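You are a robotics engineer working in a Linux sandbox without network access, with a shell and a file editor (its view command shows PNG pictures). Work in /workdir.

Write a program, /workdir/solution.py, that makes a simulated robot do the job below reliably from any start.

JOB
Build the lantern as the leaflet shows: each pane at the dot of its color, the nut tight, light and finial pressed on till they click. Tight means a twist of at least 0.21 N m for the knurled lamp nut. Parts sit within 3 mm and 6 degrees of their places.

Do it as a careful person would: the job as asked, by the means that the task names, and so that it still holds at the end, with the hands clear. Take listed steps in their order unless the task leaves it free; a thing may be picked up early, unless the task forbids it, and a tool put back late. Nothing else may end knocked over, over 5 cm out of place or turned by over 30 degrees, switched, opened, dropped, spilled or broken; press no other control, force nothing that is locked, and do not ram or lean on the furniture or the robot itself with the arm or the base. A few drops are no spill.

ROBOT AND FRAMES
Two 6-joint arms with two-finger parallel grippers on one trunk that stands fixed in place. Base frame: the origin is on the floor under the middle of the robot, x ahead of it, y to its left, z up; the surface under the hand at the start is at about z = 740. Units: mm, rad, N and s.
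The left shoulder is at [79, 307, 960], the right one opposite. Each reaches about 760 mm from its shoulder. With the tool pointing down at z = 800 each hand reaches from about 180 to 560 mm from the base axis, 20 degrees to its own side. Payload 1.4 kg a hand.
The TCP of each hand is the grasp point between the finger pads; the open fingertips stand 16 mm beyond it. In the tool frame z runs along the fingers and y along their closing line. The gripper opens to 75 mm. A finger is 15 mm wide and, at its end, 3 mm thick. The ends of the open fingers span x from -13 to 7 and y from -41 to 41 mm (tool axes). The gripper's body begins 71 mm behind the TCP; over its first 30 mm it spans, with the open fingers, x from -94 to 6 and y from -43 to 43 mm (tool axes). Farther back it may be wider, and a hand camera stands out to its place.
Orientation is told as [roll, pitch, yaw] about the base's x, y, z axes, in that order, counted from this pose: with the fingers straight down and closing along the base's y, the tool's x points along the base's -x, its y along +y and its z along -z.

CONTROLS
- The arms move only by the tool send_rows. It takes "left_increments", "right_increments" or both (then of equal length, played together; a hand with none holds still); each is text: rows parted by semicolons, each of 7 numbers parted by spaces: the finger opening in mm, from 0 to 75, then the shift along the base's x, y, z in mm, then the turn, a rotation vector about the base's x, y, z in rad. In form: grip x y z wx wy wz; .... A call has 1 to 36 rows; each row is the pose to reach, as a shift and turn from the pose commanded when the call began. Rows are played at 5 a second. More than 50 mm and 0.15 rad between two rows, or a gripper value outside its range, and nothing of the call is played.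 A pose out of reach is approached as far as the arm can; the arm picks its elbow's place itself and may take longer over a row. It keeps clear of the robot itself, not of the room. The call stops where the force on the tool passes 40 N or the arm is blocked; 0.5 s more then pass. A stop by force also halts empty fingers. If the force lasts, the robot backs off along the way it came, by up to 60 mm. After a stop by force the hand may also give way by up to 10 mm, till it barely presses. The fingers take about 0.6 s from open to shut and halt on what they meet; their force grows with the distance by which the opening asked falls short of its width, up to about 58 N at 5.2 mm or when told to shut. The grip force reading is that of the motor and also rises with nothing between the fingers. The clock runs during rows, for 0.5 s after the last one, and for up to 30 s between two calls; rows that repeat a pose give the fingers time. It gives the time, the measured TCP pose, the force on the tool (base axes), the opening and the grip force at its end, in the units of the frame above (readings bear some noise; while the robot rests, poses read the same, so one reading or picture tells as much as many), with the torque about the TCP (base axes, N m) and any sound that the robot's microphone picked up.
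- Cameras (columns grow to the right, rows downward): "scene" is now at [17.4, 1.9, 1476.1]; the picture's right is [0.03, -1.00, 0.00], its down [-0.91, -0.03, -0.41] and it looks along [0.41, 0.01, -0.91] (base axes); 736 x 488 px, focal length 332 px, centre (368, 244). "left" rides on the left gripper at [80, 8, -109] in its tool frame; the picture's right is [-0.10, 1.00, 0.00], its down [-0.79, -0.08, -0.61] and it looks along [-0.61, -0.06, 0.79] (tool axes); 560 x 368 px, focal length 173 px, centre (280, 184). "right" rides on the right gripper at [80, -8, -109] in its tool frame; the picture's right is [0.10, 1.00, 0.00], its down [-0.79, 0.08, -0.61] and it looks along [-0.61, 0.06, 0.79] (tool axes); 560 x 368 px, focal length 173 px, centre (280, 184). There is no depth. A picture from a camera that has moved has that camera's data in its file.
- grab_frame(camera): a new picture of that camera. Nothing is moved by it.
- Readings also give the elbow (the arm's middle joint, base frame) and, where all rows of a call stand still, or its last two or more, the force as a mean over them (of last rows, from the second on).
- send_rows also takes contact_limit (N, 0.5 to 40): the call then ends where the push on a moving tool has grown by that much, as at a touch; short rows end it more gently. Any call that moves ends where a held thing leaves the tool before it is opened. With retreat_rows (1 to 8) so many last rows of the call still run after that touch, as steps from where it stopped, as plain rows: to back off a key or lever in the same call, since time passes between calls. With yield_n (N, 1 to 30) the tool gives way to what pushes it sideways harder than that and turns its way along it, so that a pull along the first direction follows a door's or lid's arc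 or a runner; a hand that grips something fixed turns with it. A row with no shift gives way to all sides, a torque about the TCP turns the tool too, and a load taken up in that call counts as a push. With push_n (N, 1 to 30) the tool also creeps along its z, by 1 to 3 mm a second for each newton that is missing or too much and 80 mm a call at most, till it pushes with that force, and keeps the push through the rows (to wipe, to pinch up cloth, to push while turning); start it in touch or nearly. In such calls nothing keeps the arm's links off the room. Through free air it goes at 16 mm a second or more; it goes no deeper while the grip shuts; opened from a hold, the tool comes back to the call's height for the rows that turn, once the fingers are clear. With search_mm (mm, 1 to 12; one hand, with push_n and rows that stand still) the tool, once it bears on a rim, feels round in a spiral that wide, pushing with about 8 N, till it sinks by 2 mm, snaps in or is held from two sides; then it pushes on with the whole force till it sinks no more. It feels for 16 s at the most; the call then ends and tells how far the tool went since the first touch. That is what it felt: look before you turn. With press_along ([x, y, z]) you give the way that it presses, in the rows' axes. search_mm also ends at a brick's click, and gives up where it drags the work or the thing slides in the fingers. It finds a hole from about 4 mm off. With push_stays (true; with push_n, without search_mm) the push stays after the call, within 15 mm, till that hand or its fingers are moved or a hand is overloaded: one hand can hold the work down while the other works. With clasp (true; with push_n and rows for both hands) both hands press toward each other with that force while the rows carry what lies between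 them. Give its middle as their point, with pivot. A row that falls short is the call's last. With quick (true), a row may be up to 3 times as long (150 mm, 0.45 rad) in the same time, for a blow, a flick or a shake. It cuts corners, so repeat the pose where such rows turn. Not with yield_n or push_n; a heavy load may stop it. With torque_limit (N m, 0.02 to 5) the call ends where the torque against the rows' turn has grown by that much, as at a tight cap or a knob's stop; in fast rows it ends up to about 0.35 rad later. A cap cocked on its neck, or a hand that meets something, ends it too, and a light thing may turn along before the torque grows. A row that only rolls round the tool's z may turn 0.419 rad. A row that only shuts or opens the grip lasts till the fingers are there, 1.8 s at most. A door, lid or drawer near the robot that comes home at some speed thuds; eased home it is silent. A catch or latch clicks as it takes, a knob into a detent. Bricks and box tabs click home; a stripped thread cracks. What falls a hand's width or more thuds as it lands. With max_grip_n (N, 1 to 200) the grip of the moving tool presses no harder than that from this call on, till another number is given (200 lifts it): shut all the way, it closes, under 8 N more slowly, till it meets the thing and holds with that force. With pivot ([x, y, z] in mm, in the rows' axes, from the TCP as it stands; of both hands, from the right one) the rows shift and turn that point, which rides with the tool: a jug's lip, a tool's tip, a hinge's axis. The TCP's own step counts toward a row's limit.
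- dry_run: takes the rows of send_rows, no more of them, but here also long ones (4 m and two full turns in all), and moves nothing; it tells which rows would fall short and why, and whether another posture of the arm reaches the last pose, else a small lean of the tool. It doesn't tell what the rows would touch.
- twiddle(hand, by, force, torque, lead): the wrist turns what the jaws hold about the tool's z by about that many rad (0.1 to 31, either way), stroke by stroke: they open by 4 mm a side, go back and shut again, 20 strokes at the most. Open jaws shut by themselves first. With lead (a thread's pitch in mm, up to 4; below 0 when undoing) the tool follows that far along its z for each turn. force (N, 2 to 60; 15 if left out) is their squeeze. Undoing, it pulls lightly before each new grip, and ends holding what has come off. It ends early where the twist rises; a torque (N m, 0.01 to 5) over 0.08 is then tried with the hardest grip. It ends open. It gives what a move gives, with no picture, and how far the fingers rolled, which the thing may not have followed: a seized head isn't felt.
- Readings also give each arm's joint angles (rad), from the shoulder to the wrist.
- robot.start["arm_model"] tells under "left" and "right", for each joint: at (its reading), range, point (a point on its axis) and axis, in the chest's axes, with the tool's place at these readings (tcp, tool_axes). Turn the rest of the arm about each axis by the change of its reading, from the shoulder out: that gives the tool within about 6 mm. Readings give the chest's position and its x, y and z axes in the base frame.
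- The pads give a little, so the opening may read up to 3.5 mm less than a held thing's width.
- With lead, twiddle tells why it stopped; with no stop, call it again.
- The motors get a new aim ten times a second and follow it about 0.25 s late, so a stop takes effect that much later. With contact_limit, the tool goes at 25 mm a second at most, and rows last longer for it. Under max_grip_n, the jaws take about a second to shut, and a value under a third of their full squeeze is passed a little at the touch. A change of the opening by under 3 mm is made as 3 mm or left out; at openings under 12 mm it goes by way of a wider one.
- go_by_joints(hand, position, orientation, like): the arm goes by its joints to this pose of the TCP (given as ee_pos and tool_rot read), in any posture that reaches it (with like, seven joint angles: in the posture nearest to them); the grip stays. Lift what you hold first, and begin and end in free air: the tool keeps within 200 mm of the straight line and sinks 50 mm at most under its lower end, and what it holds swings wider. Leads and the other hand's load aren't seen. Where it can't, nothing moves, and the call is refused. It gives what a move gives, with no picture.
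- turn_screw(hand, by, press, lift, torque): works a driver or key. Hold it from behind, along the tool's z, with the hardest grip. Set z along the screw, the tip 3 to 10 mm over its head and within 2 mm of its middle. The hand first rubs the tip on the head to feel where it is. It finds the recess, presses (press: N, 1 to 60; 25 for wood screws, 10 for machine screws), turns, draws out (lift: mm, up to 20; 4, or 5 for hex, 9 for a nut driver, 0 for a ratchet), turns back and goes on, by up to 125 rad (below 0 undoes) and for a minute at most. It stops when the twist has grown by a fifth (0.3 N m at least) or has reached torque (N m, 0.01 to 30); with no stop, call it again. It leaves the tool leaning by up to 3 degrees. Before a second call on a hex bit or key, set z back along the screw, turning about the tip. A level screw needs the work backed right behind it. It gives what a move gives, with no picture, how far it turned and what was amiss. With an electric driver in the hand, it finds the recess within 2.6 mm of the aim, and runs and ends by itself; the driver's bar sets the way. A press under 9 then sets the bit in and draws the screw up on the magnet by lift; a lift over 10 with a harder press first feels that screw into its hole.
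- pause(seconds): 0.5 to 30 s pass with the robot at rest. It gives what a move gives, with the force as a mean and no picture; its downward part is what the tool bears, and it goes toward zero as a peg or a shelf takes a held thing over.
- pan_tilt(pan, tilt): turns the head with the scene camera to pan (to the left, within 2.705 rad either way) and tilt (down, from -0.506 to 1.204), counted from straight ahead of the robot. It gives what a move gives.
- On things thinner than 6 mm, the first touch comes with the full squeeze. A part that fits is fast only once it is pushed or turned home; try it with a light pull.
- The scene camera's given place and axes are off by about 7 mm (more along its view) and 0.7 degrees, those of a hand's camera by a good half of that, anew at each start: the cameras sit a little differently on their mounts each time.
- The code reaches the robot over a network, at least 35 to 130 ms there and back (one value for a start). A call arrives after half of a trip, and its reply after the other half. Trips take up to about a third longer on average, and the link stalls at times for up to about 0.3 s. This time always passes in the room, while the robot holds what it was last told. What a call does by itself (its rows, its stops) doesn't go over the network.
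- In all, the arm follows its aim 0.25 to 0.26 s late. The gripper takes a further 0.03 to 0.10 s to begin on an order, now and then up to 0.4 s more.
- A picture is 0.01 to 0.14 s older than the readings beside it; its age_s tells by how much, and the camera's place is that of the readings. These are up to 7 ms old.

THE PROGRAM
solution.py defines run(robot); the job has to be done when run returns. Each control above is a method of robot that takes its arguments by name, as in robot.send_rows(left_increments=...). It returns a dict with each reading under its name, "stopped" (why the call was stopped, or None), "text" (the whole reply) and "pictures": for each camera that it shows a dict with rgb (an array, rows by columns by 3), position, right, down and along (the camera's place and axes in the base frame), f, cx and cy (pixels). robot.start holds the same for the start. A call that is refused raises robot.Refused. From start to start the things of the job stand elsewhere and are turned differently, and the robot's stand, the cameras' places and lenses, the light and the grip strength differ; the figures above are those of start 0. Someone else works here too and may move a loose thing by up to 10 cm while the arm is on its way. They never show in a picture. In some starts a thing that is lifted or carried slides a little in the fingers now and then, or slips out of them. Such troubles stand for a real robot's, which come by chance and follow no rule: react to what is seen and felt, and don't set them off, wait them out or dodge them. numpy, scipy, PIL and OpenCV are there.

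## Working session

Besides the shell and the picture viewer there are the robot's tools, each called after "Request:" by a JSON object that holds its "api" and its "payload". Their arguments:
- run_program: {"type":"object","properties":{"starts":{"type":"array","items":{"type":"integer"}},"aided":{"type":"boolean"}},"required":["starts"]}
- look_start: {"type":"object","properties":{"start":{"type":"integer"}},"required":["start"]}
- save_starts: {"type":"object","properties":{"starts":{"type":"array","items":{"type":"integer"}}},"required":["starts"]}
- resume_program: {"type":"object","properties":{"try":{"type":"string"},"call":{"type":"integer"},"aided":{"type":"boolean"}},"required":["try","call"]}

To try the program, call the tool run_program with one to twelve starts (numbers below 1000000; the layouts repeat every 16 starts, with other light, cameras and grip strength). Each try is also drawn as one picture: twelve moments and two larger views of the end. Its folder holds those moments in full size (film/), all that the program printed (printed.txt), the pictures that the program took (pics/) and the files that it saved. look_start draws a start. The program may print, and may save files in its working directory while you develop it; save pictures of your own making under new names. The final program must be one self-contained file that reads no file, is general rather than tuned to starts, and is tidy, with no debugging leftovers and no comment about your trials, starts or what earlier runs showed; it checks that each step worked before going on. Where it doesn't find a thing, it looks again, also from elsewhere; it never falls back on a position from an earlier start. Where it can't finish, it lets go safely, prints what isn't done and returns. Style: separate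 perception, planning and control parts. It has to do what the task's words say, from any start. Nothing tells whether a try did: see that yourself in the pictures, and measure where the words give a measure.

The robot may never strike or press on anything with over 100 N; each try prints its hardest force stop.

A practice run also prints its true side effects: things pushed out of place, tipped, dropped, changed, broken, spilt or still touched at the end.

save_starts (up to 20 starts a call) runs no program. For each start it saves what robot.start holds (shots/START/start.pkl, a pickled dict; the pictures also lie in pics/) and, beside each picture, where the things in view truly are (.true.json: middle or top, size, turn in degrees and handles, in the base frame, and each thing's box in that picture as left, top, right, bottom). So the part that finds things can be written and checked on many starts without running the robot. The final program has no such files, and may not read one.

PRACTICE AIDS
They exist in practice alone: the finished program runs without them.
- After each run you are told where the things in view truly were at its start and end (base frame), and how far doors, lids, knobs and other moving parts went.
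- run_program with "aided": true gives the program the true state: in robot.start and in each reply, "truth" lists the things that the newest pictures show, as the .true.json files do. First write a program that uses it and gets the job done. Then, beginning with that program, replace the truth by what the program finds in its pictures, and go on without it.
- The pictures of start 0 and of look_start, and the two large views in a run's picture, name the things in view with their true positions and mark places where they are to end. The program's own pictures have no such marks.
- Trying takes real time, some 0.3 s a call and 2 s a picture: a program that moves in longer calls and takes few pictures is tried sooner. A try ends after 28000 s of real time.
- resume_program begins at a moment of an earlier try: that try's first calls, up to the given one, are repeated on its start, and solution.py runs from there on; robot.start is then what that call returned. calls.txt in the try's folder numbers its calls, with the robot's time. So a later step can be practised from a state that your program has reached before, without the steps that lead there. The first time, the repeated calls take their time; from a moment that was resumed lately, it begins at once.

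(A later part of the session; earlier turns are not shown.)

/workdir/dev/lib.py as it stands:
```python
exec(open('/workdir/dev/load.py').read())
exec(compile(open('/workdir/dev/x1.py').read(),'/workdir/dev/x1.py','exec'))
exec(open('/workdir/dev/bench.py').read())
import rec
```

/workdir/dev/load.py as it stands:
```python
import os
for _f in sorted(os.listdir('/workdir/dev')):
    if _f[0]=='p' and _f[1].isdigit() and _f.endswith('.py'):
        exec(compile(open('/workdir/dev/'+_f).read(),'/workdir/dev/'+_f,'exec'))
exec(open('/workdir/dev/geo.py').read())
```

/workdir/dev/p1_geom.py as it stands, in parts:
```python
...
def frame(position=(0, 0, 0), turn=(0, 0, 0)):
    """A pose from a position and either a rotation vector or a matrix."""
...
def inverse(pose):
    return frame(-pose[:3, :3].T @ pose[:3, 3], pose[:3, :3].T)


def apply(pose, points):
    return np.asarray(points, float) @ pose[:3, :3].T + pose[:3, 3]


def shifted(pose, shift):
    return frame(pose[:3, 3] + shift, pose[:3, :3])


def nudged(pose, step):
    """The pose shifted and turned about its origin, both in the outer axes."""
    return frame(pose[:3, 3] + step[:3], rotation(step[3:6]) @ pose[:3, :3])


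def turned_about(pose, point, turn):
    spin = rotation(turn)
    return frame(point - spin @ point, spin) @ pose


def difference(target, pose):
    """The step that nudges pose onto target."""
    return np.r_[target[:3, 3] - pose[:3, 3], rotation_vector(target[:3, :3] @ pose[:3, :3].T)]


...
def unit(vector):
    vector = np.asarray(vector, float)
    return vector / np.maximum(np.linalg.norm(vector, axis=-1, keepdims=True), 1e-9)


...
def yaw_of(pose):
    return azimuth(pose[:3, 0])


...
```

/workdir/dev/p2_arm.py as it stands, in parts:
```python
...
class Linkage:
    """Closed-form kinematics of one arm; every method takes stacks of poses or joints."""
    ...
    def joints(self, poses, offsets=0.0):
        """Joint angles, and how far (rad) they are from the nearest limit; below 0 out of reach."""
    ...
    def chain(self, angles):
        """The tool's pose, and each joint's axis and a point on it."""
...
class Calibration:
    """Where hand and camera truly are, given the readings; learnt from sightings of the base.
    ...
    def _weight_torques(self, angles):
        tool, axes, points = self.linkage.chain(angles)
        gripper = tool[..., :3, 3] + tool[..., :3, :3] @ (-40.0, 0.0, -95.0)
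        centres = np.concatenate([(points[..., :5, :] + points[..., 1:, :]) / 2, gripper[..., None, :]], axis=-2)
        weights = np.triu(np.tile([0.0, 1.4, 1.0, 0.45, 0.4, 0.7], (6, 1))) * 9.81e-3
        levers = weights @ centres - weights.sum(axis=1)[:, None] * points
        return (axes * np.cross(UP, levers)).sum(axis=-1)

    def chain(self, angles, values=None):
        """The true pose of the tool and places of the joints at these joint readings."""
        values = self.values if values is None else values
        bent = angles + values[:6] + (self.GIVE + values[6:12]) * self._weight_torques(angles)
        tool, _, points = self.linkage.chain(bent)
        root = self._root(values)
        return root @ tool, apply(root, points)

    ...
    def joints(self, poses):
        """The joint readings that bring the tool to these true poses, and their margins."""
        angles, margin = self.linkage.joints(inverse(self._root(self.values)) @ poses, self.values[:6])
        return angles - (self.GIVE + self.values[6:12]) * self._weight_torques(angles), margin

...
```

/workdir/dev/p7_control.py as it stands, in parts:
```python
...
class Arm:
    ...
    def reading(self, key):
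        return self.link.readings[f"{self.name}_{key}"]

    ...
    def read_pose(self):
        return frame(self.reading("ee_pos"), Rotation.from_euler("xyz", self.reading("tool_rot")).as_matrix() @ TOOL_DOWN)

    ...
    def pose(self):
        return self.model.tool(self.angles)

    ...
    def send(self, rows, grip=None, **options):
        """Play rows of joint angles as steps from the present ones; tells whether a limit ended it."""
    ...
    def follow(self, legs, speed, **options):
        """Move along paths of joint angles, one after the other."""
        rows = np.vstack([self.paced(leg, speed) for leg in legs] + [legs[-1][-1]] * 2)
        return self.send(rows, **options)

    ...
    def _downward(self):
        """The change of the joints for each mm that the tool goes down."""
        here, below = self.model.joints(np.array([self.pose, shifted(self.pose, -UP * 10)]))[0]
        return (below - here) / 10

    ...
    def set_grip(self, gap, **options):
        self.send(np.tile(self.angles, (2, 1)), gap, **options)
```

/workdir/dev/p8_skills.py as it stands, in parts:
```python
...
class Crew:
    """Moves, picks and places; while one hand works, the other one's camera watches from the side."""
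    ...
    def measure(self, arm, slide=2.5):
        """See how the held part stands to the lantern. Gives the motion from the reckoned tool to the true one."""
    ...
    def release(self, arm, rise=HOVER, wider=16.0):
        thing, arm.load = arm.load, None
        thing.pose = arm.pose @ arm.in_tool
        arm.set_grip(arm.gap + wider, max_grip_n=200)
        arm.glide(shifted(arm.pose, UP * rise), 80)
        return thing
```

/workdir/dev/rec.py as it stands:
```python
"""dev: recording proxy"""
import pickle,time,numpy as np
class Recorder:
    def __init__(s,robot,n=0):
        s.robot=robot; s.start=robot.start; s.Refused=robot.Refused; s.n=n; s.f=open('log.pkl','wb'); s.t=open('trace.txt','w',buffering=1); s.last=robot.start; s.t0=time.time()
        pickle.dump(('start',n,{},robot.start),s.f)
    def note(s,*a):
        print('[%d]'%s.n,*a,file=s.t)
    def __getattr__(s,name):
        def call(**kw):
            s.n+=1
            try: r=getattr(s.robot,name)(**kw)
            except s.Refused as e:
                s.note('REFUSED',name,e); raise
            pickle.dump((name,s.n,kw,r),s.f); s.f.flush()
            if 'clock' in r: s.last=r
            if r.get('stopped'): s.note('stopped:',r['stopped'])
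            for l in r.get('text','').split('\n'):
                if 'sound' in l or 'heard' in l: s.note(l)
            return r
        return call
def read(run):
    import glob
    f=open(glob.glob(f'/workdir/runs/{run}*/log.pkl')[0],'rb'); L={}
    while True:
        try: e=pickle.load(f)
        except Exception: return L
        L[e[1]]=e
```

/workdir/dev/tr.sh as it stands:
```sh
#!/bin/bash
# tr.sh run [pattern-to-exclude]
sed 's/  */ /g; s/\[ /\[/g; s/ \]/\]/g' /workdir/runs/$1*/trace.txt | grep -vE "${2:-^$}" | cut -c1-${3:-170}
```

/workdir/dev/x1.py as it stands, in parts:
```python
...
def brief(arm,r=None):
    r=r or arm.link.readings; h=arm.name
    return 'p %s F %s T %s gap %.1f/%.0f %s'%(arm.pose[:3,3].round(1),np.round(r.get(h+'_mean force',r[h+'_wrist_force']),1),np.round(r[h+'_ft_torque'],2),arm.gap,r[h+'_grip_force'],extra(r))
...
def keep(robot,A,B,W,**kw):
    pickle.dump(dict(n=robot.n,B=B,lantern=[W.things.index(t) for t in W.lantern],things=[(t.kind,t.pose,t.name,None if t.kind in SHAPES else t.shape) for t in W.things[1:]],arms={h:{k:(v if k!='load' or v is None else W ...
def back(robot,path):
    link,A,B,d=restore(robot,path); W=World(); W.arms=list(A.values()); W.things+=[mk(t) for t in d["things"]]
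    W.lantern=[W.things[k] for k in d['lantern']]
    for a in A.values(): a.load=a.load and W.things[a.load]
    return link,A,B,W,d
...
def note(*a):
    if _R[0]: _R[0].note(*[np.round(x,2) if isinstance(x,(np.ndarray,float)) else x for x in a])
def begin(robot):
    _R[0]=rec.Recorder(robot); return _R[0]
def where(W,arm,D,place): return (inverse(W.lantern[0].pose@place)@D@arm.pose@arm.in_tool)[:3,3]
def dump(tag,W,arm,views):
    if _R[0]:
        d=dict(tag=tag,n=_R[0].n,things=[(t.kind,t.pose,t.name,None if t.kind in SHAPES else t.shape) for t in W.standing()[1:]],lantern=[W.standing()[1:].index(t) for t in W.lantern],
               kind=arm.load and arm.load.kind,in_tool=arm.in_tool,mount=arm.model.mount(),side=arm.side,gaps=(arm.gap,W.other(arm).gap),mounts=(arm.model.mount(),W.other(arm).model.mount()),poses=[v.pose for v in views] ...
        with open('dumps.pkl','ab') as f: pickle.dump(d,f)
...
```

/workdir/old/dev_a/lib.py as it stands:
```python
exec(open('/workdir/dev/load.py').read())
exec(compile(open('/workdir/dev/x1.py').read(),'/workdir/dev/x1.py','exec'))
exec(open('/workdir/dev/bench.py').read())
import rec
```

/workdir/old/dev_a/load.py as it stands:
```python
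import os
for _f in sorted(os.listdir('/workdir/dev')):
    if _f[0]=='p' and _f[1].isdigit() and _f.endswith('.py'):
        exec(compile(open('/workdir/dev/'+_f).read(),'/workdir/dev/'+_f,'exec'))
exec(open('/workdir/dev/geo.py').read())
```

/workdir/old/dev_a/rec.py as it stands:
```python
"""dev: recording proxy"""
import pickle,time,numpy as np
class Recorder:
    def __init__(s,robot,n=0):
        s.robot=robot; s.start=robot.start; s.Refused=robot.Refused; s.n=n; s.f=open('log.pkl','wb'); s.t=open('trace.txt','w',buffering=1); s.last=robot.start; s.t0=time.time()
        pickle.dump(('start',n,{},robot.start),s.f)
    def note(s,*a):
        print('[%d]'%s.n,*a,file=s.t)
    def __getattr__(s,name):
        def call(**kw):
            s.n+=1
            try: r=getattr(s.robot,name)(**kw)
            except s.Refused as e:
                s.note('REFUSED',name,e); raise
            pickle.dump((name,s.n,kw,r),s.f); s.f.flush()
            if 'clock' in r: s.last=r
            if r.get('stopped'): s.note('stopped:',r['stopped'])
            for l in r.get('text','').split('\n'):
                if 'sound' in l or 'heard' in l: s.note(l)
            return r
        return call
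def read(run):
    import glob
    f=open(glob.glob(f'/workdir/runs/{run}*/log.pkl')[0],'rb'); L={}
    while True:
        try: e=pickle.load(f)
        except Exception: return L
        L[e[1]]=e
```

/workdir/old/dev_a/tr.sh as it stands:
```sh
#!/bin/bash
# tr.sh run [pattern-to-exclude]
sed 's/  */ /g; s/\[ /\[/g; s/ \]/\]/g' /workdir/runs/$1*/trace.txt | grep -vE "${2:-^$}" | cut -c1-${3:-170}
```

Request:
{"api": "resume_program", "payload": {"try": "025_start0", "call": 817}}

```text
start 0: the program ran to its end; ended at 1318 s after 44 calls; force stops 0; side effects: glow nut is still touched; picture: runs/026_start0/film.png
truly, at the start (base frame, mm): diffuser tube middle [516.0, -374.0, 770.0], turned 14.0 degrees; lantern post middle [415.0, 251.0, 807.0], turned -75.0 degrees; lantern post middle [427.0, 204.0, 807.0], turned -75.0 degrees; lantern post middle [439.0, 158.0, 807.0], turned -75.0 degrees; lantern post middle [461.0, 263.0, 807.0], turned -75.0 degrees; lantern post middle [473.0, 217.0, 807.0], turned -75.0 degrees; lantern post middle [486.0, 170.0, 807.0], turned -75.0 degrees; red resin pane middle [437.0, -234.0, 793.0], turned 12.0 degrees; orange resin pane middle [416.0, -134.0, 793.0], turned 12.0 degrees; yellow resin pane middle [452.0, -300.0, 793.0], turned 12.0 degrees; green resin pane middle [430.0, -200.0, 793.0], turned 12.0 degrees; blue resin pane middle [445.0, -267.0, 793.0], turned 12.0 degrees; purple resin pane middle [423.0, -167.0, 793.0], turned 12.0 degrees; lantern roof middle [257.0, 257.0, 751.0], turned -31.0 degrees; roof cap middle [239.0, -102.0, 745.0], turned -145.0 degrees; resin bead middle [402.0, -376.0, 749.0], turned -157.0 degrees
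truly, at the end (base frame, mm): lantern post middle [429.0, 44.0, 807.0], turned -94.0 degrees; lantern post middle [363.0, -53.0, 807.0], turned -94.0 degrees; lantern post middle [306.0, -14.0, 807.0], turned -155.0 degrees; lantern post middle [312.0, 54.0, 807.0], turned -95.0 degrees; yellow resin pane middle [452.0, -300.0, 793.0], turned 12.0 degrees; blue resin pane middle [309.0, 20.0, 811.0], turned 85.0 degrees; purple resin pane middle [334.0, -33.0, 811.0], turned -34.0 degrees; lantern roof middle [368.0, 15.0, 871.0], turned 26.0 degrees; roof cap middle [368.0, 15.0, 887.0], turned -175.0 degrees; resin bead middle [402.0, -376.0, 749.0], turned -157.0 degrees; knurled lamp nut middle [368.0, 15.0, 902.0], turned -15.0 degrees; brass finial middle [193.0, -322.0, 749.0], turned -27.0 degrees; lantern base middle [368.0, 15.0, 836.0], turned -95.0 degrees; lantern leaflet middle [704.0, -86.0, 873.0], turned -107.0 degrees; post holder middle [454.0, 209.0, 752.0], turned -76.0 degrees; pane holder middle [434.0, -217.0, 752.0], turned -78.0 degrees
```

```bash
cd /workdir; dev/tr.sh 026 'fit' 200
```

```text
[817] range [-95. 100.] [-27. -18. -8. 1. 8. 8. 8. 8. 8. 8. 8. 8. 8. 8. 9. 9. 8. 9. 9. 9. 9. 9. 8. 8. 8. 8. 8. 8. 8. 8. 8. 8. 8. 8. 8. 8. 8. 8. 8.
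 8. 8. 8. 8. 8. 8. 8. 8. 8. 8. 8. 9. 9. 9. 9. 9. 9. 9. 9. 8. 5. 2.]
[817] -95.0 100.0
[818] turn -32 [0.4 0.09 -0.02] p [359.7 4.1 913.7] F [-6.2 4.8 5.] T [0.1 0.08 0.11] gap 25.2/38 
[819] turn -63 [1.22 0.93 0.13] p [362.9 4.8 913.9] F [-4.9 2.8 4.7] T [0.2 -0.11 0.08] gap 25.2/38 
[820] turn -95 [-1.02 -0.51 0.15] p [362.5 2.2 913.9] F [-5.6 4.9 3.6] T [0.27 0.08 0.08] gap 25.2/38 
[822] lantern [-0.46 -0.13 -0.01] dG [0.23 -0.08 -0.58 -0. 0.01 0.] drift [0.63 0.87 -0.27]
[822] at [0.12 -0.39 5.6]
[823] open p [362.6 2.1 912.1] F [-5.6 4.1 0.5] T [0.13 -0.04 0.06] gap 40.3/0 
[825] back [1.18 -2.57 -0.22] p [359.3 -5.5 913.] F [-5.6 7.2 -1.9] T [0. -0.04 -0.06] gap 40.3/0 
[826] shut [-1.31 -1.53 -0.34] p [357.1 -4.6 912.9] F [-6.5 8.3 -0.6] T [-0.17 -0.21 -0.09] gap 26.6/36 
[828] lantern [0.64 0.87 0.] dG [-2.9 0.1 0.19 0. 0.05 -0.] drift [-0.15 0.58 -0.67]
[828] at [-0.41 -0.34 5.24]
[829] turn 35 [1.85 1.77 -0.06] p [356.2 2.7 912.4] F [3.7 -4.7 3.6] T [-0.08 -0.03 0.13] gap 26.3/35 
[830] turn -30 [1.55 -0.75 0.16] p [360.4 5.3 912.6] F [-6.4 4.8 0.2] T [0.12 -0.04 0.05] gap 25.5/35 
[831] turn -95 [-0.4 -2.28 1.01] p [365.1 1.8 913.3] F [-10.4 7.5 -5.4] T [-0.11 -0.44 0.1] gap 25.2/34 
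[833] lantern [0.97 -1.75 0.01] dG [1.31 -0.04 -1.13 -0. -0.03 0.] drift [0.75 0.67 -2.07]
[833] at [0.09 -0.83 4.74]
[834] open p [363.7 0.2 913.7] F [0.7 -0.7 -0.6] T [0.12 -0.01 -0.03] gap 40.3/0 
[836] back [0.53 -1.48 2.99] p [358.3 -5.3 914.8] F [-6.3 7.5 -1.9] T [-0.04 -0.05 -0.03] gap 40.3/0 
[837] shut [-0.38 -0.4 3.42] p [357.5 -4.3 915.2] F [-5.3 6.7 -0.4] T [-0.04 0.03 -0.03] gap 26.9/37 
[839] lantern [-0.56 1.14 0.] dG [-0.61 0.02 3.83 0. 0.02 -0.] drift [-0.05 0.07 -0.58]
[839] at [0.13 0.04 4.83]
[840] turn 35 [2.37 1.21 -1.06] p [356.2 2.3 914.1] F [1.7 -4.5 7.] T [-0.08 -0.1 0.11] gap 26.6/35 
[841] turn -30 [0.43 -1.1 -1.49] p [359.1 5.3 913.7] F [-6.8 6. 3.3] T [-0.01 -0.05 0.11] gap 26.6/35 
[842] turn -95 [-1.37 -1.75 -1.83] p [364.4 2.8 913.2] F [-6.4 5. 2.8] T [0.09 0.04 0.07] gap 26.6/35 
[844] lantern [-0.85 -1.06 -0.] dG [0.44 -0.11 -1.36 -0. -0.02 0.] drift [0.6 1.09 -0.01]
[844] at [-0.02 -0.18 4.51]
[845] open p [364. 3.3 913.6] F [1.7 -0.8 1.6] T [0.01 0.02 0.04] gap 39.5/0 
[847] back [3.5 -2.19 -4.78] p [360.4 -6.9 909.1] F [-0.9 2.4 1.] T [0.04 0.11 -0.07] gap 39.5/0 
[848] shut [0.68 0.75 -4.39] p [357.8 -4.2 909.5] F [-0.4 0.4 2.3] T [0.03 0. -0.05] gap 26.9/37 
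[850] lantern [0.67 0.99 0.] dG [-1.58 0.05 -3.71 0. 0.03 -0.] drift [-0.39 0.2 -0.59]
[850] at [-0.27 -0.1 4.35]
[851] turn 35 [0.76 0.21 -0.29] p [355.6 1.2 909.8] F [4.8 -5.2 1.4] T [-0.06 0.15 0.1] gap 26.9/36 
[852] turn -30 [1.04 0.43 0.09] p [360.1 6. 910.2] F [-3.2 1.1 -7.] T [0.04 -0.17 0.1] gap 26.9/36 
[853] turn -95 [3.41 1.87 2.09] p [368.5 5.4 912.1] F [-10.6 8.3 -10.4] T [0.17 -0.25 0.1] gap 26.9/36 
[855] lantern [2.63 -0.58 -0.06] dG [-0.65 -0.19 0.98 0. -0.04 0.] drift [1.09 -0.12 -2.92]
[855] at [0.89 0.19 3.72]
[856] open p [364.6 0.6 914.1] F [-2.9 2.6 -4.6] T [0.09 -0.03 0.07] gap 39.8/0 
[858] back [4.09 -0.59 5.35] p [360.4 -6.1 915.9] F [-6. 7.5 -2.1] T [0. -0.04 -0.09] gap 39.8/0 
[859] shut [-0.03 1.63 5.69] p [356.5 -4.1 916.2] F [-5.1 6.8 -0.2] T [-0.04 0.04 -0.04] gap 24.9/35 
[861] lantern [-0.24 5.02 -0.03] dG [3.14 0.27 0.06 0. 0.08 -0.] drift [-0.2 0.06 -0.76]
[861] at [-7.17 -3.3 8.94]
[861] checkpoint
```

```bash
cd /workdir; cat > tmp/fr.py <<'E'
import sys; sys.path.insert(0,'/workdir/dev')
from lib import *
def rp(r,h): return frame(r[h+'_ee_pos'],Rotation.from_euler('xyz',r[h+'_tool_rot']).as_matrix()@TOOL_DOWN)
rows=[]
for run in ('007','008','020','021','022'):
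    L=rec.read(run); last=None
    for n,e in L.items():
        r=e[3]
        if e[0]=='send_rows' and last is not None and set(e[2])<={'left_increments','right_increments'} and not r['stopped'] and 'reach' not in r['text']:
            h=list(e[2])[0].split('_')[0]; cal=Calibration(SIDES[h],r['chest position']); lk=cal.linkage
            R=np.array([[float(x) for x in row.split()] for row in e[2][h+'_increments'].split(';')])
            P0=rp(last,h); q0=lk.joints(P0)[0]; q1=lk.joints(rp(r,h))[0]; Q=np.vstack([q0,lk.joints(np.array([nudged(P0,x[1:]) for x in R]))[0]])
            def tau(r,q):
                T,ax,pt=lk.chain(q); F=np.array(r.get(h+'_mean force',r[h+'_wrist_force'])); M=np.array(r[h+'_ft_torque'])
                return np.cross(ax,T[:3,3]-pt)@F*1e-3+ax@M
            # final travel in one direction
            trav=np.zeros(6)
            for j in range(6):
                d=np.diff(Q[:,j]); d=d[np.abs(d)>1e-5]
                for x in d[::-1]:
                    if trav[j]*x<0: break
                    trav[j]+=x
            rows.append((SIDES[h],q1-Q[-1],tau(last,q0),tau(r,q1),trav,cal._weight_torques(q1)-cal._weight_torques(q0),q1-q0,cal._weight_torques(q1)))
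        if 'clock' in r: last=r
pickle.dump(rows,open('tmp/fr.pkl','wb'))
for side in (1,-1):
    S=[r for r in rows if r[0]==side]; E,T0,T1,TR,DW,DQ,Wt=[np.array([r[k] for r in S]) for k in range(1,8)]
    print(side,len(S))
    for j in range(6):
        X=np.c_[T1[:,j]-T0[:,j],DW[:,j]]; m=np.ones(len(S),bool)
        for it in range(3):
            c=np.linalg.lstsq(X[m],E[m,j],rcond=None)[0]; res=E[:,j]-X@c; m=np.abs(res)<3*1.48*np.median(np.abs(res))
        up=TR[:,j]>0.03; dn=TR[:,j]<-0.03
        print(j,'rms %.1f res %.1f mrad K %.0f sag %.4f'%(E[:,j].std()*1e3,1.48*np.median(np.abs(res))*1e3,1/c[0],c[1]),'tau up %.2f±%.2f dn %.2f±%.2f'%(np.median(T1[up,j]),T1[up,j].std(),np.median(T1[dn,j]),T1[dn,j].std()),up.sum(),dn.sum())
E
python tmp/fr.py
```

```text
1 212
0 rms 3.3 res 2.1 mrad K 14733 sag 0.0000 tau up -0.19±0.15 dn 0.19±0.39 19 25
1 rms 5.7 res 3.9 mrad K 329 sag -0.0001 tau up -0.71±0.77 dn 0.51±0.80 52 33
2 rms 6.6 res 5.3 mrad K 2927 sag 0.0012 tau up -0.67±0.51 dn 1.12±0.75 56 34
3 rms 11.1 res 8.4 mrad K 1724 sag 0.0069 tau up 0.20±0.93 dn -0.05±0.51 37 104
4 rms 7.3 res 2.9 mrad K 665 sag 0.0521 tau up -0.00±0.10 dn -0.10±0.15 20 18
5 rms 8.7 res 3.6 mrad K 66 sag -7.0697 tau up -0.10±0.14 dn 0.08±0.13 24 24
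-1 342
0 rms 2.5 res 1.8 mrad K 10333 sag 0.0000 tau up -0.18±0.32 dn 0.22±0.20 36 16
1 rms 5.5 res 4.0 mrad K 680 sag -0.0007 tau up -0.59±0.83 dn 0.77±0.84 72 34
2 rms 5.7 res 4.7 mrad K 1284 sag 0.0014 tau up -0.74±0.76 dn 1.44±0.78 71 39
3 rms 10.9 res 7.4 mrad K -469 sag 0.0012 tau up 0.32±0.85 dn -0.12±0.67 44 134
4 rms 5.7 res 2.3 mrad K -5678 sag 0.0406 tau up 0.06±0.11 dn -0.01±0.12 20 30
5 rms 6.3 res 3.0 mrad K 150 sag -4.3861 tau up -0.07±0.11 dn 0.11±0.10 29 22
```

```bash
cd /workdir; cat > tmp/fr2.py <<'E'
import sys; sys.path.insert(0,'/workdir/dev')
from lib import *
from scipy.optimize import least_squares
def rp(r,h): return frame(r[h+'_ee_pos'],Rotation.from_euler('xyz',r[h+'_tool_rot']).as_matrix()@TOOL_DOWN)
seq={'left':[],'right':[]}
for run in ('007','008','020','021','022'):
    L=rec.read(run); last=None; fresh={'left':2,'right':2}
    for n,e in L.items():
        r=e[3]
        if e[0]=='send_rows' and last is not None:
            h=[k for k in e[2] if 'incr' in k][0].split('_')[0]; cal=Calibration(SIDES[h],r['chest position']); lk=cal.linkage
            ok=set(e[2])<={'left_increments','right_increments'} and not r['stopped'] and 'reach' not in r['text']
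            R=np.array([[float(x) for x in row.split()] for row in e[2][h+'_increments'].split(';')])
            P0=rp(last,h); q0=lk.joints(P0)[0]; q1=lk.joints(rp(r,h))[0]; Q=np.vstack([q0,lk.joints(np.array([nudged(P0,x[1:]) for x in R]))[0]])
            if not ok: fresh[h]=2
            seq[h].append((np.diff(Q,axis=0),q1-Q[-1],cal._weight_torques(q1)-cal._weight_torques(q0),fresh[h]<=0 and len(R)>3,q1,cal._weight_torques(q1)))
            fresh[h]-=1
        if 'clock' in r: last=r
for h,S in seq.items():
    use=np.array([s[3] for s in S]); print(h,use.sum()); RES=[]
    for j in range(6):
        def res(p):
            s=0; out=[]
            for dq,e,dw,u,q,w in S:
                s0=s; f=abs(p[0])+abs(p[2]*w[j])
                for x in dq[:,j]: s=min(f,max(-f,s+x))
                out.append(e[j]+(s-s0)-p[1]*dw[j])
            return np.array(out)[use]*1e3
        o=min((least_squares(res,[f0,0,1e-4],loss='soft_l1',x_scale=1e-3) for f0 in (0.002,0.006)),key=lambda o:o.cost); r0=res([0,0,0]); r1=res(o.x); RES.append((r0,r1))
        print(j,'f %.1f mrad sag %.2f load %.2f'%tuple(o.x*1e3),'rms %.1f -> %.1f  mad %.1f -> %.1f'%(r0.std(),r1.std(),1.48*np.median(abs(r0)),1.48*np.median(abs(r1))))
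    lk=Linkage(SIDES[h],(0,0,960)); q=np.array([s[4] for s in S])[use]
    for k in (0,1):
        d=lk.chain(q+np.array([r[k] for r in RES]).T*1e-3)[0][:,:3,3]-lk.chain(q)[0][:,:3,3]; print('  tcp rms',d.std(0),'median',np.median(np.linalg.norm(d,axis=1)))
E
python tmp/fr2.py
```

```text
left 142
0 f -0.1 mrad sag 0.00 load 0.10 rms 3.4 -> 3.4  mad 2.4 -> 2.5
1 f 0.0 mrad sag 0.95 load 0.56 rms 5.5 -> 4.6  mad 4.6 -> 4.1
2 f 2.0 mrad sag 0.00 load 0.00 rms 7.0 -> 7.0  mad 6.2 -> 6.4
3 f 10.3 mrad sag -11.61 load -0.00 rms 10.7 -> 6.9  mad 9.3 -> 6.4
4 f 3.8 mrad sag 25.55 load 6.30 rms 7.7 -> 5.2  mad 4.5 -> 3.4
5 f 8.3 mrad sag 377.55 load 1810.12 rms 9.0 -> 3.3  mad 4.0 -> 2.3
  tcp rms [1.529 1.216 1.568] median 1.6681959482098274
  tcp rms [1.065 0.959 1.033] median 1.2397804133707075
right 145
0 f -0.8 mrad sag 0.00 load 0.10 rms 3.3 -> 3.2  mad 2.7 -> 2.6
1 f 0.0 mrad sag 0.33 load 0.44 rms 5.4 -> 4.8  mad 4.2 -> 4.0
2 f 2.0 mrad sag 0.01 load -0.00 rms 6.9 -> 6.8  mad 4.9 -> 4.9
3 f 4.2 mrad sag -4.00 load 3.24 rms 9.4 -> 7.4  mad 7.4 -> 6.3
4 f 4.8 mrad sag 1.94 load 14.50 rms 7.8 -> 5.0  mad 4.5 -> 3.3
5 f 6.3 mrad sag -839.83 load -0.00 rms 8.4 -> 3.9  mad 5.4 -> 3.1
  tcp rms [1.364 1.201 1.508] median 1.7552064872812685
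  tcp rms [0.97  0.868 1.115] median 1.498691441113491
```

```bash
cd /workdir; cat > solution.py <<'E'
import sys; sys.path.insert(0,'/workdir/dev')
from lib import *
def run(robot):
    robot=begin(robot); link,A,B,W,d=back(robot,'/workdir/runs/025_start0/ck817.pkl'); C=Crew(W)
    arm=A['left']; nut=arm.load; place=d['place']; G=arm.in_tool.copy()
    S=dict(axis=apply(arm.pose@G,(0,0,0)),T0=arm.pose); lo,hi=-85*DEG,85*DEG
    def at_(p): return turned_about(S['T0'],S['axis'],UP*p)
    def arc(a,b): return arm.model.joints(np.array([at_(p) for p in np.linspace(a,b,20)]))[0]
    def off(): return (arm.pose@G)[:3,3]-S['axis']
    def down(): return unit(arm.model.linkage.chain(arm.angles+arm._downward())[0][:3,3]-arm.read_pose[:3,3]).round(4).tolist()
    def angle(): return difference(arm.pose,S['T0'])[5]
    at=0; stop=False
    for s in range(16):
        stop=arm.follow([arc(at,lo)],130,push_n=3,press_along=down(),torque_limit=0.15); note('turn',stop,angle()/DEG,off(),brief(arm))
        if stop: break
        arm.load=None; arm.set_grip(38); note('open',off(),brief(arm))
        arm.follow([arc(lo,hi+0.2)],130); note('back',off())
        arm.follow([arc(angle(),hi)],100); note('forth',off())
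        arm.set_grip(0,max_grip_n=40); arm.load=nut; arm.in_tool=G.copy(); note('shut',off(),brief(arm)); at=hi
        if s%3==0:
            D=C.measure(arm); note('at',where(W,arm,D,place))
            sh=apply(inverse(D)@W.lantern[0].pose@place,UP*where(W,arm,D,place)[2])-S['axis']; note('axis',sh); S['axis']=S['axis']+sh; S['T0']=shifted(S['T0'],sh)
    D=C.measure(arm); note('at',where(W,arm,D,place),yaw_of(W.lantern[0].pose)/DEG)
    for k in range(8):
        a=angle(); stop=arm.send(arc(a,a-0.1)[[4,9,14,19,19,19]],push_n=8,press_along=down()); note('tighten',angle()/DEG,off(),brief(arm))
        D=C.measure(arm); note('at',where(W,arm,D,place),yaw_of(W.lantern[0].pose)/DEG)
        if abs(arm.reading('ft_torque')[2])>0.45: break
    C.release(arm); nut.pose=W.lantern[0].pose@place; W.lantern.append(nut)
    keep(robot,A,B,W)
E
```

```text
(no output)
```

Request:
{"api": "resume_program", "payload": {"try": "025_start0", "call": 817}}

```text
start 0: the program ran to its end; ended at 1510 s after 129 calls; force stops 0; side effects: none; picture: runs/027_start0/film.png
truly, at the start (base frame, mm): diffuser tube middle [516.0, -374.0, 770.0], turned 14.0 degrees; lantern post middle [415.0, 251.0, 807.0], turned -75.0 degrees; lantern post middle [427.0, 204.0, 807.0], turned -75.0 degrees; lantern post middle [439.0, 158.0, 807.0], turned -75.0 degrees; lantern post middle [461.0, 263.0, 807.0], turned -75.0 degrees; lantern post middle [473.0, 217.0, 807.0], turned -75.0 degrees; lantern post middle [486.0, 170.0, 807.0], turned -75.0 degrees; red resin pane middle [437.0, -234.0, 793.0], turned 12.0 degrees; orange resin pane middle [416.0, -134.0, 793.0], turned 12.0 degrees; yellow resin pane middle [452.0, -300.0, 793.0], turned 12.0 degrees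; green resin pane middle [430.0, -200.0, 793.0], turned 12.0 degrees; blue resin pane middle [445.0, -267.0, 793.0], turned 12.0 degrees; purple resin pane middle [423.0, -167.0, 793.0], turned 12.0 degrees; lantern roof middle [257.0, 257.0, 751.0], turned -31.0 degrees; roof cap middle [239.0, -102.0, 745.0], turned -145.0 degrees; resin bead middle [402.0, -376.0, 749.0], turned -157.0 degrees
truly, at the end (base frame, mm): lantern post middle [425.0, 43.0, 807.0], turned -90.0 degrees; lantern post middle [367.0, 78.0, 807.0], turned -30.0 degrees; lantern post middle [366.0, -58.0, 807.0], turned -90.0 degrees; lantern post middle [307.0, -24.0, 807.0], turned -151.0 degrees; lantern post middle [307.0, 44.0, 807.0], turned -90.0 degrees; yellow resin pane middle [452.0, -300.0, 793.0], turned 12.0 degrees; green resin pane middle [337.0, 61.0, 811.0], turned 30.0 degrees; blue resin pane middle [307.0, 10.0, 811.0], turned 90.0 degrees; lantern roof middle [366.0, 10.0, 871.0], turned 29.0 degrees; roof cap middle [366.0, 10.0, 887.0], turned 97.0 degrees; resin bead middle [402.0, -376.0, 749.0], turned -157.0 degrees; knurled lamp nut middle [366.0, 10.0, 897.0], turned -153.0 degrees; brass finial middle [193.0, -322.0, 749.0], turned -27.0 degrees; lantern base middle [366.0, 10.0, 836.0], turned -90.0 degrees; lantern leaflet middle [704.0, -86.0, 873.0], turned -107.0 degrees; post holder middle [454.0, 209.0, 752.0], turned -76.0 degrees
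```

```bash
cd /workdir; dev/tr.sh 027 'fit' 200
```

```text
[818] turn False -83.71 [0.54 0.79 -0.57] p [363.6 4.2 913.5] F [-5.5 3.6 5.8] T [0.29 -0.01 0.08] gap 25.2/38 
[819] open [0.25 0.27 0.23] p [363.3 3.7 914.3] F [-1.3 1.1 -0.3] T [0.01 0.01 0.02] gap 38.1/0 
[821] back [0.49 -0.92 -3.52]
[822] forth [-0.29 1.47 -2.]
[823] shut [0.04 0.51 -1.98] p [357.6 -2.1 912.] F [3.7 -4.4 -0.2] T [0.03 -0.07 0.05] gap 26.6/38 
[825] lantern [1.06 1.2 -0.] dG [-2.98 -0.01 -2.24 0. 0.05 -0.] drift [-0.71 0.28 -1.36]
[825] at [-0.3 0.04 5.49]
[825] axis [1.76 1.83 1.24]
[827] turn False -84.58 [-0.34 -0.29 -5.56] p [364.3 4.9 909.8] F [-5.7 4.1 4.9] T [0.16 0.03 0.1] gap 26.3/37 
[828] open [0.21 0.07 -7.1] p [365. 5.2 908.2] F [-6.6 4.3 2.6] T [0.12 -0.04 0.07] gap 38.4/0 
[830] back [-0.18 -1.48 -2.08]
[831] forth [-1.93 0.66 -3.15]
[832] shut [-0.28 -0.19 -3.14] p [359. -0.7 912.1] F [5.6 -6.8 0.8] T [0.06 0.15 0.05] gap 26.9/38 
[834] turn False -84.3 [-0.49 -0.73 -5.62] p [364.3 4.9 909.6] F [-5.5 3.4 5.2] T [0.17 0.11 0.11] gap 26.9/38 
[835] open [-1.11 -1.48 -4.61] p [363.7 4.2 910.6] F [-1.7 1.1 -0.4] T [0.04 0.03 0.] gap 37.8/0 
[837] back [1.21 0.55 -4.51]
[838] forth [-2.2 1.6 -3.14]
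[839] shut [-0.13 -0.18 -2.91] p [359.1 -0.7 912.3] F [5.2 -5.5 0.4] T [0.1 0.19 0.06] gap 26.9/39 
[841] turn False -84.15 [-1.14 -1.53 -5.68] p [363.7 4.2 909.5] F [-4.2 1.7 5.5] T [0.12 0.22 0.07] gap 26.6/38 
[842] open [-2.2 -1.16 -5.58] p [362.7 4.6 909.6] F [1.3 -1.6 0.9] T [0.01 0.03 0.03] gap 37.8/0 
[844] back [1.78 -0.1 -3.55]
[845] forth [-0.57 2.4 -2.5]
[846] shut [0.94 0.52 -2.35] p [360.3 -0.1 912.9] F [3.4 -3.4 0.2] T [-0.09 0.05 0.01] gap 25.5/37 
[848] lantern [-0.2 -0.42 -0.] dG [2.02 0.12 -1.84 0. 0.03 -0.] drift [-0.3 0.93 -1.13]
[848] at [-0.42 0.2 4.27]
[848] axis [-0.62 -1.03 -1.43]
[850] turn False -84.19 [-1.63 -2.05 -3.68] p [362.7 2.7 910.1] F [-4.7 1.7 5.3] T [0.23 0.28 0.07] gap 25.2/35 
[851] open [-1.09 -1.56 -5.31] p [363.2 3.1 908.5] F [-3.3 1.6 3.2] T [-0.09 -0.03 0.09] gap 38.1/0 
[853] back [0.66 1.48 -2.21]
[854] forth [-1.34 1.2 -2.89]
[855] shut [0.25 0.51 -2.93] p [358.9 -1.1 910.9] F [5.2 -5.9 0.8] T [-0.01 0.06 0.11] gap 25.8/37 
[857] turn False -84.5 [-0.2 -0.13 -5.14] p [364. 4.4 908.7] F [-5. 1.8 5.9] T [0.26 0.02 0.07] gap 25.5/35 
[858] open [-0.48 -0.46 -4.13] p [363.7 4.1 909.7] F [-1.4 0.8 -0.2] T [0.01 0.01 0.04] gap 38.4/0 
[860] back [2.27 -0.18 -4.16]
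[861] forth [-1.91 2.22 -3.52]
[862] shut [-0.22 -0. -3.17] p [358.6 -1.6 910.7] F [5.2 -5.6 0.2] T [-0.05 0. 0.05] gap 26.3/37 
[864] turn False -84.74 [-0.71 -0.79 -5.54] p [363.4 3.7 908.3] F [-0.7 0.3 8.] T [0.19 0.07 0.12] gap 26.3/36 
[865] open [1.82 -4.06 -5.33] p [365.8 0.6 908.5] F [-4.3 2.2 4.7] T [0.06 -0.01 0.04] gap 38.1/0 
[867] back [-2.56 3.38 -3.69]
[868] forth [-1.14 0.69 -2.6]
[869] shut [-0.27 -0.09 -2.85] p [358.4 -1.7 911.] F [4.6 -5.8 0.2] T [0.11 0.15 0.09] gap 26.9/38 
[871] lantern [0.21 0.3 -0.] dG [-0.99 0.11 -1.05 0. 0.03 -0.] drift [-0.42 0.5 -1.35]
[871] at [-0.44 -0.17 2.57]
[871] axis [0.35 0.69 -1.5]
[873] turn False -84.62 [-0.03 -0.31 -4.07] p [364.7 4.9 908.2] F [-4.3 1.3 6.2] T [0.18 -0.02 0.06] gap 26.9/39 
[874] open [-0.51 -0.54 -3.36] p [364.2 4.7 908.9] F [1.6 -0.8 2.3] T [0.04 0.02 0.] gap 37.8/0 
[876] back [5.46 1.86 -3.09]
[877] forth [-1.8 0.12 -2.61]
[878] shut [-0.94 -0.77 -2.66] p [358.1 -1.7 909.7] F [-0.1 1.7 0.7] T [-0.02 -0.14 0.06] gap 26.9/39 
[880] turn False -84.32 [-1.35 -1.37 -4.24] p [362.9 3.6 908.2] F [-4.8 2.9 5.] T [0.29 0.25 0.12] gap 26.9/39 
[881] open [1.46 -4.08 -4.17] p [365.4 1.2 908.2] F [-1.9 0.9 7.] T [0.06 0. 0.04] gap 37.8/0 
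[883] back [-3.26 0.95 -3.08]
[884] forth [-0.67 1.41 -2.22]
[885] shut [0.62 0.05 -2.57] p [359.5 -0.9 909.7] F [0.8 -0.4 0.9] T [-0.1 -0.03 0.02] gap 25.8/38 
[887] turn False -84.2 [-1.95 -2.44 -4.06] p [362.7 3. 908.2] F [-4.4 -0.2 5.3] T [0.36 0.23 0.11] gap 25.2/34 
[888] open [0.38 -4.56 -3.98] p [364.9 1. 908.3] F [-6.1 2.7 3.9] T [0.05 0.01 0.07] gap 38.1/0 
[890] back [-1.53 4.38 -3.31]
[891] forth [-0.69 1.53 -2.44]
[892] shut [0.46 0.06 -2.3] p [359.4 -0.9 910.] F [-1.2 1.9 -0.] T [-0.15 -0.1 0.03] gap 26.0/38 
[894] lantern [-0.27 -0.37 -0.01] dG [1.12 0.04 -1.12 0. 0.04 -0.] drift [-0.05 0.48 -0.96]
[894] at [-0.26 -0.46 1.26]
[894] axis [-0.67 -0.35 -1.7]
[896] turn False -84.47 [-0.84 -1.98 -2.71] p [363.1 3. 907.9] F [-4.3 1.2 6.5] T [0.41 0.28 0.14] gap 25.5/36 
[897] open [1.44 -4.18 -2.46] p [365.3 0.9 908.1] F [-3. 1.3 6.6] T [0.09 0.01 0.07] gap 38.4/0 
[899] back [-3.83 0.26 -2.71]
[900] forth [0.84 2.91 -1.74]
[901] shut [2.26 1.66 -1.17] p [360.3 0.3 909.4] F [1.2 -2.1 3.9] T [-0.12 -0.04 0.04] gap 26.9/38 
[903] turn False -83.83 [-0.61 -1.43 -2.45] p [363.3 3.9 908.1] F [-4.7 1.9 5.2] T [0.3 0.31 0.11] gap 26.9/37 
[904] open [2.37 -4.11 -2.12] p [366.1 1.4 908.4] F [1. -1.7 8.1] T [0.09 0.03 0.03] gap 37.8/0 
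[906] back [-3.29 0.67 -3.07]
[907] forth [1.46 2.93 -1.53]
[908] shut [2.06 1.55 -1.07] p [360.1 0.2 909.5] F [2.4 -2.5 2.6] T [-0.08 0.17 0.1] gap 26.9/36 
[910] turn False -84.25 [-1.04 -2.24 -2.27] p [362.8 3.2 908.2] F [-4.4 1.5 6.] T [0.02 0.1 0.14] gap 26.9/36 
[911] open [1.19 -5. -1.96] p [364.9 0.6 908.5] F [0.7 -1.4 7.2] T [0.08 0.14 0.04] gap 37.8/0 
[913] back [-2.11 1.85 -3.26]
[914] forth [1.12 2.91 -1.25]
[915] shut [2.68 2.43 -1.17] p [360.7 1. 909.4] F [-1.3 2. 1.2] T [0.06 0.3 0.03] gap 25.2/35 
[917] lantern [0.73 0.27 -0.] dG [3.15 0.03 -0.65 0. 0.05 -0.] drift [-0.08 0.03 -0.63]
[917] at [-0.56 -0.11 -0.25]
[917] axis [0.71 0.75 -1.83]
[918] stopped: stopped in row 8 (left hand): the torque grew by the amount asked; the commanded pose is now the measured one
[918] turn True 45.44 [3.42 -0.77 0.35] p [360.9 1.4 909.] F [-4.6 4.9 -0.8] T [0.21 -0.01 -0.2] gap 24.9/34 stopped in row 8 (left hand): the torque grew by the amount asked; the commanded pose is no
[920] lantern [0.13 -0.48 0.] dG [0.16 -0.25 -0.19 -0. -0.07 0.] drift [-0.36 0.38 -0.71]
[920] at [-0.44 0.02 -0.57] -0.4
[921] tighten 43.01 [3.64 -0.26 -1.13] p [361.2 2.2 907.6] F [-1.6 -1.1 11.4] T [-0.02 -0.12 0.23] gap 24.9/34 
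[923] lantern [0.65 0.36 -0.] dG [-0.49 -0.07 -0.27 -0. -0.03 0.] drift [-0.12 -0.12 0.59]
[923] at [-0.38 -0.36 -0.27] -0.66
[924] tighten 37.19 [2.94 -0.9 -1.18] p [360.8 1.9 907.6] F [0.7 -2.7 11.5] T [-0.05 -0.16 0.24] gap 24.9/34 
[926] lantern [-0.32 -0.34 -0.] dG [0.58 0.07 0.15 -0. 0.03 0.] drift [0.29 0.06 0.57]
[926] at [-0.6 0.1 -0.68] -0.7
[927] tighten 32.03 [2.56 -1.29 -0.93] p [360.5 1.8 907.8] F [2.1 -2.7 10.3] T [-0.09 -0.16 0.27] gap 24.9/34 
[929] lantern [-0.12 -0.03 -0.] dG [-0.01 0.08 0.11 -0. 0. 0.] drift [0.49 0.22 0.77]
[929] at [-0.46 0.22 -0.32] -0.74
[930] tighten 26.49 [1.62 -2.18 -1.13] p [359.7 1.3 907.7] F [2.1 -2.5 10.7] T [0.1 0.07 0.28] gap 24.9/34 
[932] lantern [-0.44 -0.37 -0.] dG [0.12 0.18 -0.23 0. 0. 0.] drift [0.88 0.52 0.68]
[932] at [-0.45 0.58 -0.42] -0.83
[933] tighten 20.69 [1.87 -1.94 -1.6] p [360. 2. 907.2] F [1.3 -1.8 9.7] T [0.04 0.05 0.33] gap 24.9/33 
[935] lantern [0.06 0.07 -0.] dG [-0.04 0.11 -0.33 0. 0.05 0.] drift [0.68 0.01 1.02]
[935] at [-0.32 0.62 -0.26] -0.9
[936] tighten 15.07 [1.47 -2.22 -1.52] p [359.9 2. 907.3] F [1.9 -2.9 10.9] T [-0.16 -0.18 0.34] gap 24.9/34 
[938] lantern [0.04 0.11 -0.] dG [0.12 0.18 -0.22 0. -0.01 -0.] drift [0.66 -0.02 0.92]
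[938] at [-0.57 0.95 -0.11] -0.97
[939] tighten 9.63 [0.8 -2.3 -1.6] p [359.4 2.3 907.2] F [3.6 -3.8 10.4] T [-0.14 -0.01 0.4] gap 24.9/34 
[941] lantern [-0.38 0.04 -0.] dG [-0.13 0.07 0.42 0. 0.01 -0.] drift [1.16 0.05 1.01]
[941] at [0.11 0.7 -0.43] -1.0
[942] tighten 3.8 [0.95 -1.68 -1.67] p [359.8 3.2 907.1] F [3.3 -4.2 10.6] T [-0.11 -0.01 0.37] gap 24.9/34 
[944] lantern [0.07 0.24 -0.] dG [-0.6 -0.08 0.37 0. -0.03 -0.] drift [0.82 -0.55 1.38]
[944] at [0.26 0.06 -0.23] -1.08
[946] checkpoint
```

```bash
cd /workdir; for r in 025 026 027; do ls -l --time-style=full-iso runs/${r}_start0 | awk '{print $7,$9}' | cut -c1-8,19- | tr '\n' ' '; stat -c '%w' runs/${r}_start0/log.pkl runs/${r}_start0; done; ls -l --time-style=full-iso solution.py tmp/fr2.py tmp/fr.py
```

```text
  00:00:00 calls.txt 13:19:36 ck817.pkl 13:19:36 dumps.pkl 13:22:31 film 00:00:00 film.png 13:19:36 log.pkl 13:19:36 pics 13:15:23 printed.txt 13:15:23 solution.py 13:19:36 trace.txt 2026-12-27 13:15:27.751301810 +0000
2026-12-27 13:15:23.230057054 +0000
  00:00:00 calls.txt 13:37:05 ck861.pkl 13:37:05 dumps.pkl 13:39:46 film 00:00:00 film.png 13:37:05 log.pkl 13:37:05 pics 13:23:37 printed.txt 13:23:36 solution.py 13:37:05 trace.txt 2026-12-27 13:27:25.678024610 +0000
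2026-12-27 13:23:36.946034882 +0000
  00:00:00 calls.txt 14:16:41 ck946.pkl 14:16:23 dumps.pkl 14:18:03 film 00:00:00 film.png 14:16:41 log.pkl 14:16:23 pics 13:42:19 printed.txt 13:42:18 solution.py 14:16:41 trace.txt 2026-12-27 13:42:21.193984393 +0000
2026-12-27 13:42:18.661984507 +0000
-rw-r--r-- 1 agent agent 1960 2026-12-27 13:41:40.768600390 +0000 solution.py
-rw-r--r-- 1 agent agent 2176 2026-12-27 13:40:49.013988533 +0000 tmp/fr.py
-rw-r--r-- 1 agent agent 2158 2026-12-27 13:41:10.301987577 +0000 tmp/fr2.py
```

```bash
cd /workdir; ls runs/027_start0/pics | head -4; head -3 runs/027_start0/calls.txt; tail -3 runs/027_start0/calls.txt | cut -c1-200; python - <<'E'
import sys,os,glob; sys.path.insert(0,'/workdir/dev')
import rec
for run in ('007','020','021','022','025','026','027'):
    L=rec.read(run); clock=None; T=[]
    for n,e in L.items():
        if 'clock' in e[3]: clock=e[3]['clock']
        if e[0]=='grab_frame': T.append((n,clock))
    F=sorted(os.path.getmtime(f) for f in glob.glob(f'runs/{run}_start0/pics/*.png')); F=F[-len(T):]
    k=max(1,len(T)//6)
    print(run,len(T),[(T[i+k][0],round(T[i+k][1]-T[i][1]),round(F[i+k]-F[i])) for i in range(0,len(T)-k,k)])
E
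```

```text
1001_left.json
1001_left.png
1002_right.json
1002_right.png
1 3.3 s send_rows
2 6.6 s send_rows
3 11.0 s send_rows
944 1506.6 s grab_frame
945 1507.9 s send_rows
946 1510.1 s send_rows
007 25 [(12, 14, 0), (20, 13, 0), (30, 26, 0), (38, 13, 0), (48, 22, 0), (56, 7, 0)]
020 116 [(107, 85, 0), (171, 95, 0), (240, 90, 0), (307, 101, 0), (360, 63, 0), (432, 100, 0)]
021 51 [(461, 39, 0), (504, 72, 0), (545, 62, 0), (578, 53, 0), (619, 64, 0), (645, 46, 0)]
022 27 [(683, 25, 0), (693, 17, 0), (706, 19, 0), (725, 28, 0), (736, 20, 0), (757, 29, 0)]
025 19 [(769, 19, 0), (774, 5, 0), (786, 20, 0), (801, 14, 0), (808, 10, 0), (817, 8, 0)]
026 16 [(827, 10, 0), (832, 11, 0), (838, 10, 0), (843, 10, 0), (849, 11, 0), (854, 10, 0), (860, 11, 0)]
027 28 [(870, 112, 0), (916, 120, 0), (922, 6, 0), (928, 4, 0), (934, 4, 0), (940, 4, 0)]
```

```bash
cd /workdir; python - <<'E'
import sys,os,glob,subprocess; sys.path.insert(0,'/workdir/dev')
for run in ('007','020','021','022','023'):
    d=f'runs/{run}_start0/'; C={int(l.split()[0]):float(l.split()[1]) for l in open(d+'calls.txt')}
    b=lambda f:int(subprocess.check_output(['stat','-c','%W',f]))
    t0=b(d+'log.pkl'); out=[]
    for f in sorted(glob.glob(d+'ck*.pkl'),key=os.path.getmtime):
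        n=int(f.split('ck')[-1][:-4]); out.append((n,round(C.get(n,-1)),round(os.path.getmtime(f)-t0)))
    print(run,'wait',t0-b(d),out,'film',round(os.path.getmtime(d+'film')-os.path.getmtime(d+'log.pkl')))
for d in sorted(glob.glob('runs/00[34]*')):
    print(d,b(d),[ (f,round(os.path.getmtime(d+'/'+f)-b(d))) for f in os.listdir(d) if f in('film','log.pkl')],open(d+'/calls.txt').read().split('\n')[-2])
E
nproc; ps aux --sort=-%cpu | head -5 | cut -c1-150
```

```text
007 wait 1 [(46, 95, 150)] film 20
020 wait 7 [(90, 159, 168), (144, 234, 372), (188, 298, 541), (242, 374, 751), (284, 431, 899), (354, 525, 1156), (392, 575, 1304), (435, 639, 1483)] film 41
021 wait 1445 [(482, 712, 222), (536, 804, 491), (580, 874, 705), (622, 938, 908), (667, 1011, 1132)] film 60
022 wait 1157 [(718, 1095, 298), (755, 1151, 468)] film 111
023 wait 408 [(803, 1226, 380)] film 203
2
USER       PID %CPU %MEM    VSZ   RSS TTY      STAT START   TIME COMMAND
root      4260  0.2  0.0      0     0 ?        I    12:29   0:19 [kdamond.0]
root         1  0.2  0.3  65780 13316 ?        S<Ll 07:57   1:05 /process_api --firecracker-init --addr 0.0.0.0:2024 --max-ws-buffer-size 32768 --bloc
root      3398  0.0  0.0      0     0 ?        I    10:40   0:01 [kworker/1:2-events_power_efficient]Traceback (most recent call last):
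  File "<stdin>", line 10, in <module>
FileNotFoundError: [Errno 2] No such file or directory: 'runs/003_start3/calls.txt'
```

```bash
cd /workdir; python - <<'E'
import sys,os,glob; sys.path.insert(0,'/workdir/dev')
import rec, numpy as np
for run,a,b in (('020',188,242),('021',536,580)):
    L=rec.read(run); C={int(l.split()[0]):float(l.split()[1]) for l in open(f'runs/{run}_start0/calls.txt')}
    out=[]
    for n in range(a+1,b+1):
        e=L[n]; kw=e[2]
        if e[0]=='send_rows':
            k=[k for k in kw if 'incr' in k][0]; R=np.array([[float(x) for x in r.split()] for r in kw[k].split(';')])
            out.append('%s%d(%.0fmm%s)%.1f'%(k[0],len(R),np.linalg.norm(R[-1,1:4]),'P' if 'push_n' in kw else '',C[n]-C[n-1]))
        else: out.append('pic%.1f'%(C[n]-C[n-1]))
    print(run,' '.join(out))
E
```

```text
020 l25(279mm)5.6 pic0.1 l4(26mm)1.4 l4(20mm)1.4 l4(10mm)1.4 pic0.0 l2(0mm)1.2 l8(50mm)2.2 pic0.0 r14(329mm)3.6 l24(333mm)5.6 r21(282mm)6.2 l4(19mm)1.4 pic0.1 pic0.0 l8(7mm)2.7 l8(1mm)2.1 l8(1mm)2.2 l8(1mm)2.2 l8(1mm)2.1 pic0.1 pic0.0 l8(4mm)2.6 l8(1mm)2.2 l8(1mm)2.2 pic0.0 pic0.1 l3(0mmP)2.6 l1(0mmP)0.8 pic0.1 pic0.0 l4(9mm)2.0 pic0.0 pic0.1 l8(3mm)2.7 l8(5mm)2.2 pic0.0 pic0.1 l3(0mmP)1.7 l2(0mmP)1.0 l1(0mmP)0.8 l1(0mmP)0.7 l2(0mmP)1.0 l1(0mmP)0.8 l1(0mmP)0.7 l1(0mmP)0.8 l3(2mm)1.2 l3(2mm)1.2 l3(2mm)1.2 l3(2mm)1.1 pic0.1 pic0.1 l2(0mm)2.0 l8(50mm)2.2
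021 r17(186mm)4.1 pic0.0 r4(20mm)1.5 r4(23mm)1.3 r4(10mm)1.4 pic0.1 r2(0mm)1.2 r8(50mm)2.1 pic0.1 l21(427mm)4.9 r22(289mm)5.2 l19(289mm)4.8 r4(15mm)1.4 pic0.0 pic0.1 r8(8mm)3.5 pic0.1 pic0.0 r8(3mm)3.3 r8(1mm)2.2 r8(1mm)2.1 r8(1mm)2.2 pic0.1 pic0.0 r3(2mm)2.1 r3(2mm)1.1 r3(2mm)1.2 r3(2mm)1.2 r3(2mm)1.2 r3(2mm)1.1 r12(0mmP)3.0 r12(0mmP)3.0 r8(0mmP)2.2 r2(0mmP)0.9 r1(0mmP)0.8 r1(0mmP)0.8 r3(2mm)1.2 r3(2mm)1.2 r3(2mm)1.2 r3(2mm)1.2 pic0.0 pic0.1 r2(0mm)2.5 r8(50mm)2.2
```

```bash
cd /workdir; grep -h REFUSED runs/*/trace.txt | cut -c1-220 | sort | uniq | head; grep -h -i "refused" runs/*/printed.txt | cut -c1-220 | head -5; python - <<'E'
import cv2,numpy as np
ims=[cv2.resize(cv2.imread(f'shots/{s}/pics/000_scene.png')[90:400,150:630],None,fx=1.6,fy=1.6,interpolation=cv2.INTER_CUBIC) for s in (2,7,10,13)]
cv2.imwrite('tmp/m.png',np.vstack([np.hstack(ims[:2]),np.hstack(ims[2:])]))
E
```

```text
[179] REFUSED send_rows row 1 steps farther than a row can; nothing moved
[25] REFUSED send_rows row 1 steps farther than a row can; nothing moved
['Refused', 'start']
Refused: 75.1 is not a number from 0 to 75
Refused: row 1 steps farther than a row can; nothing moved
```

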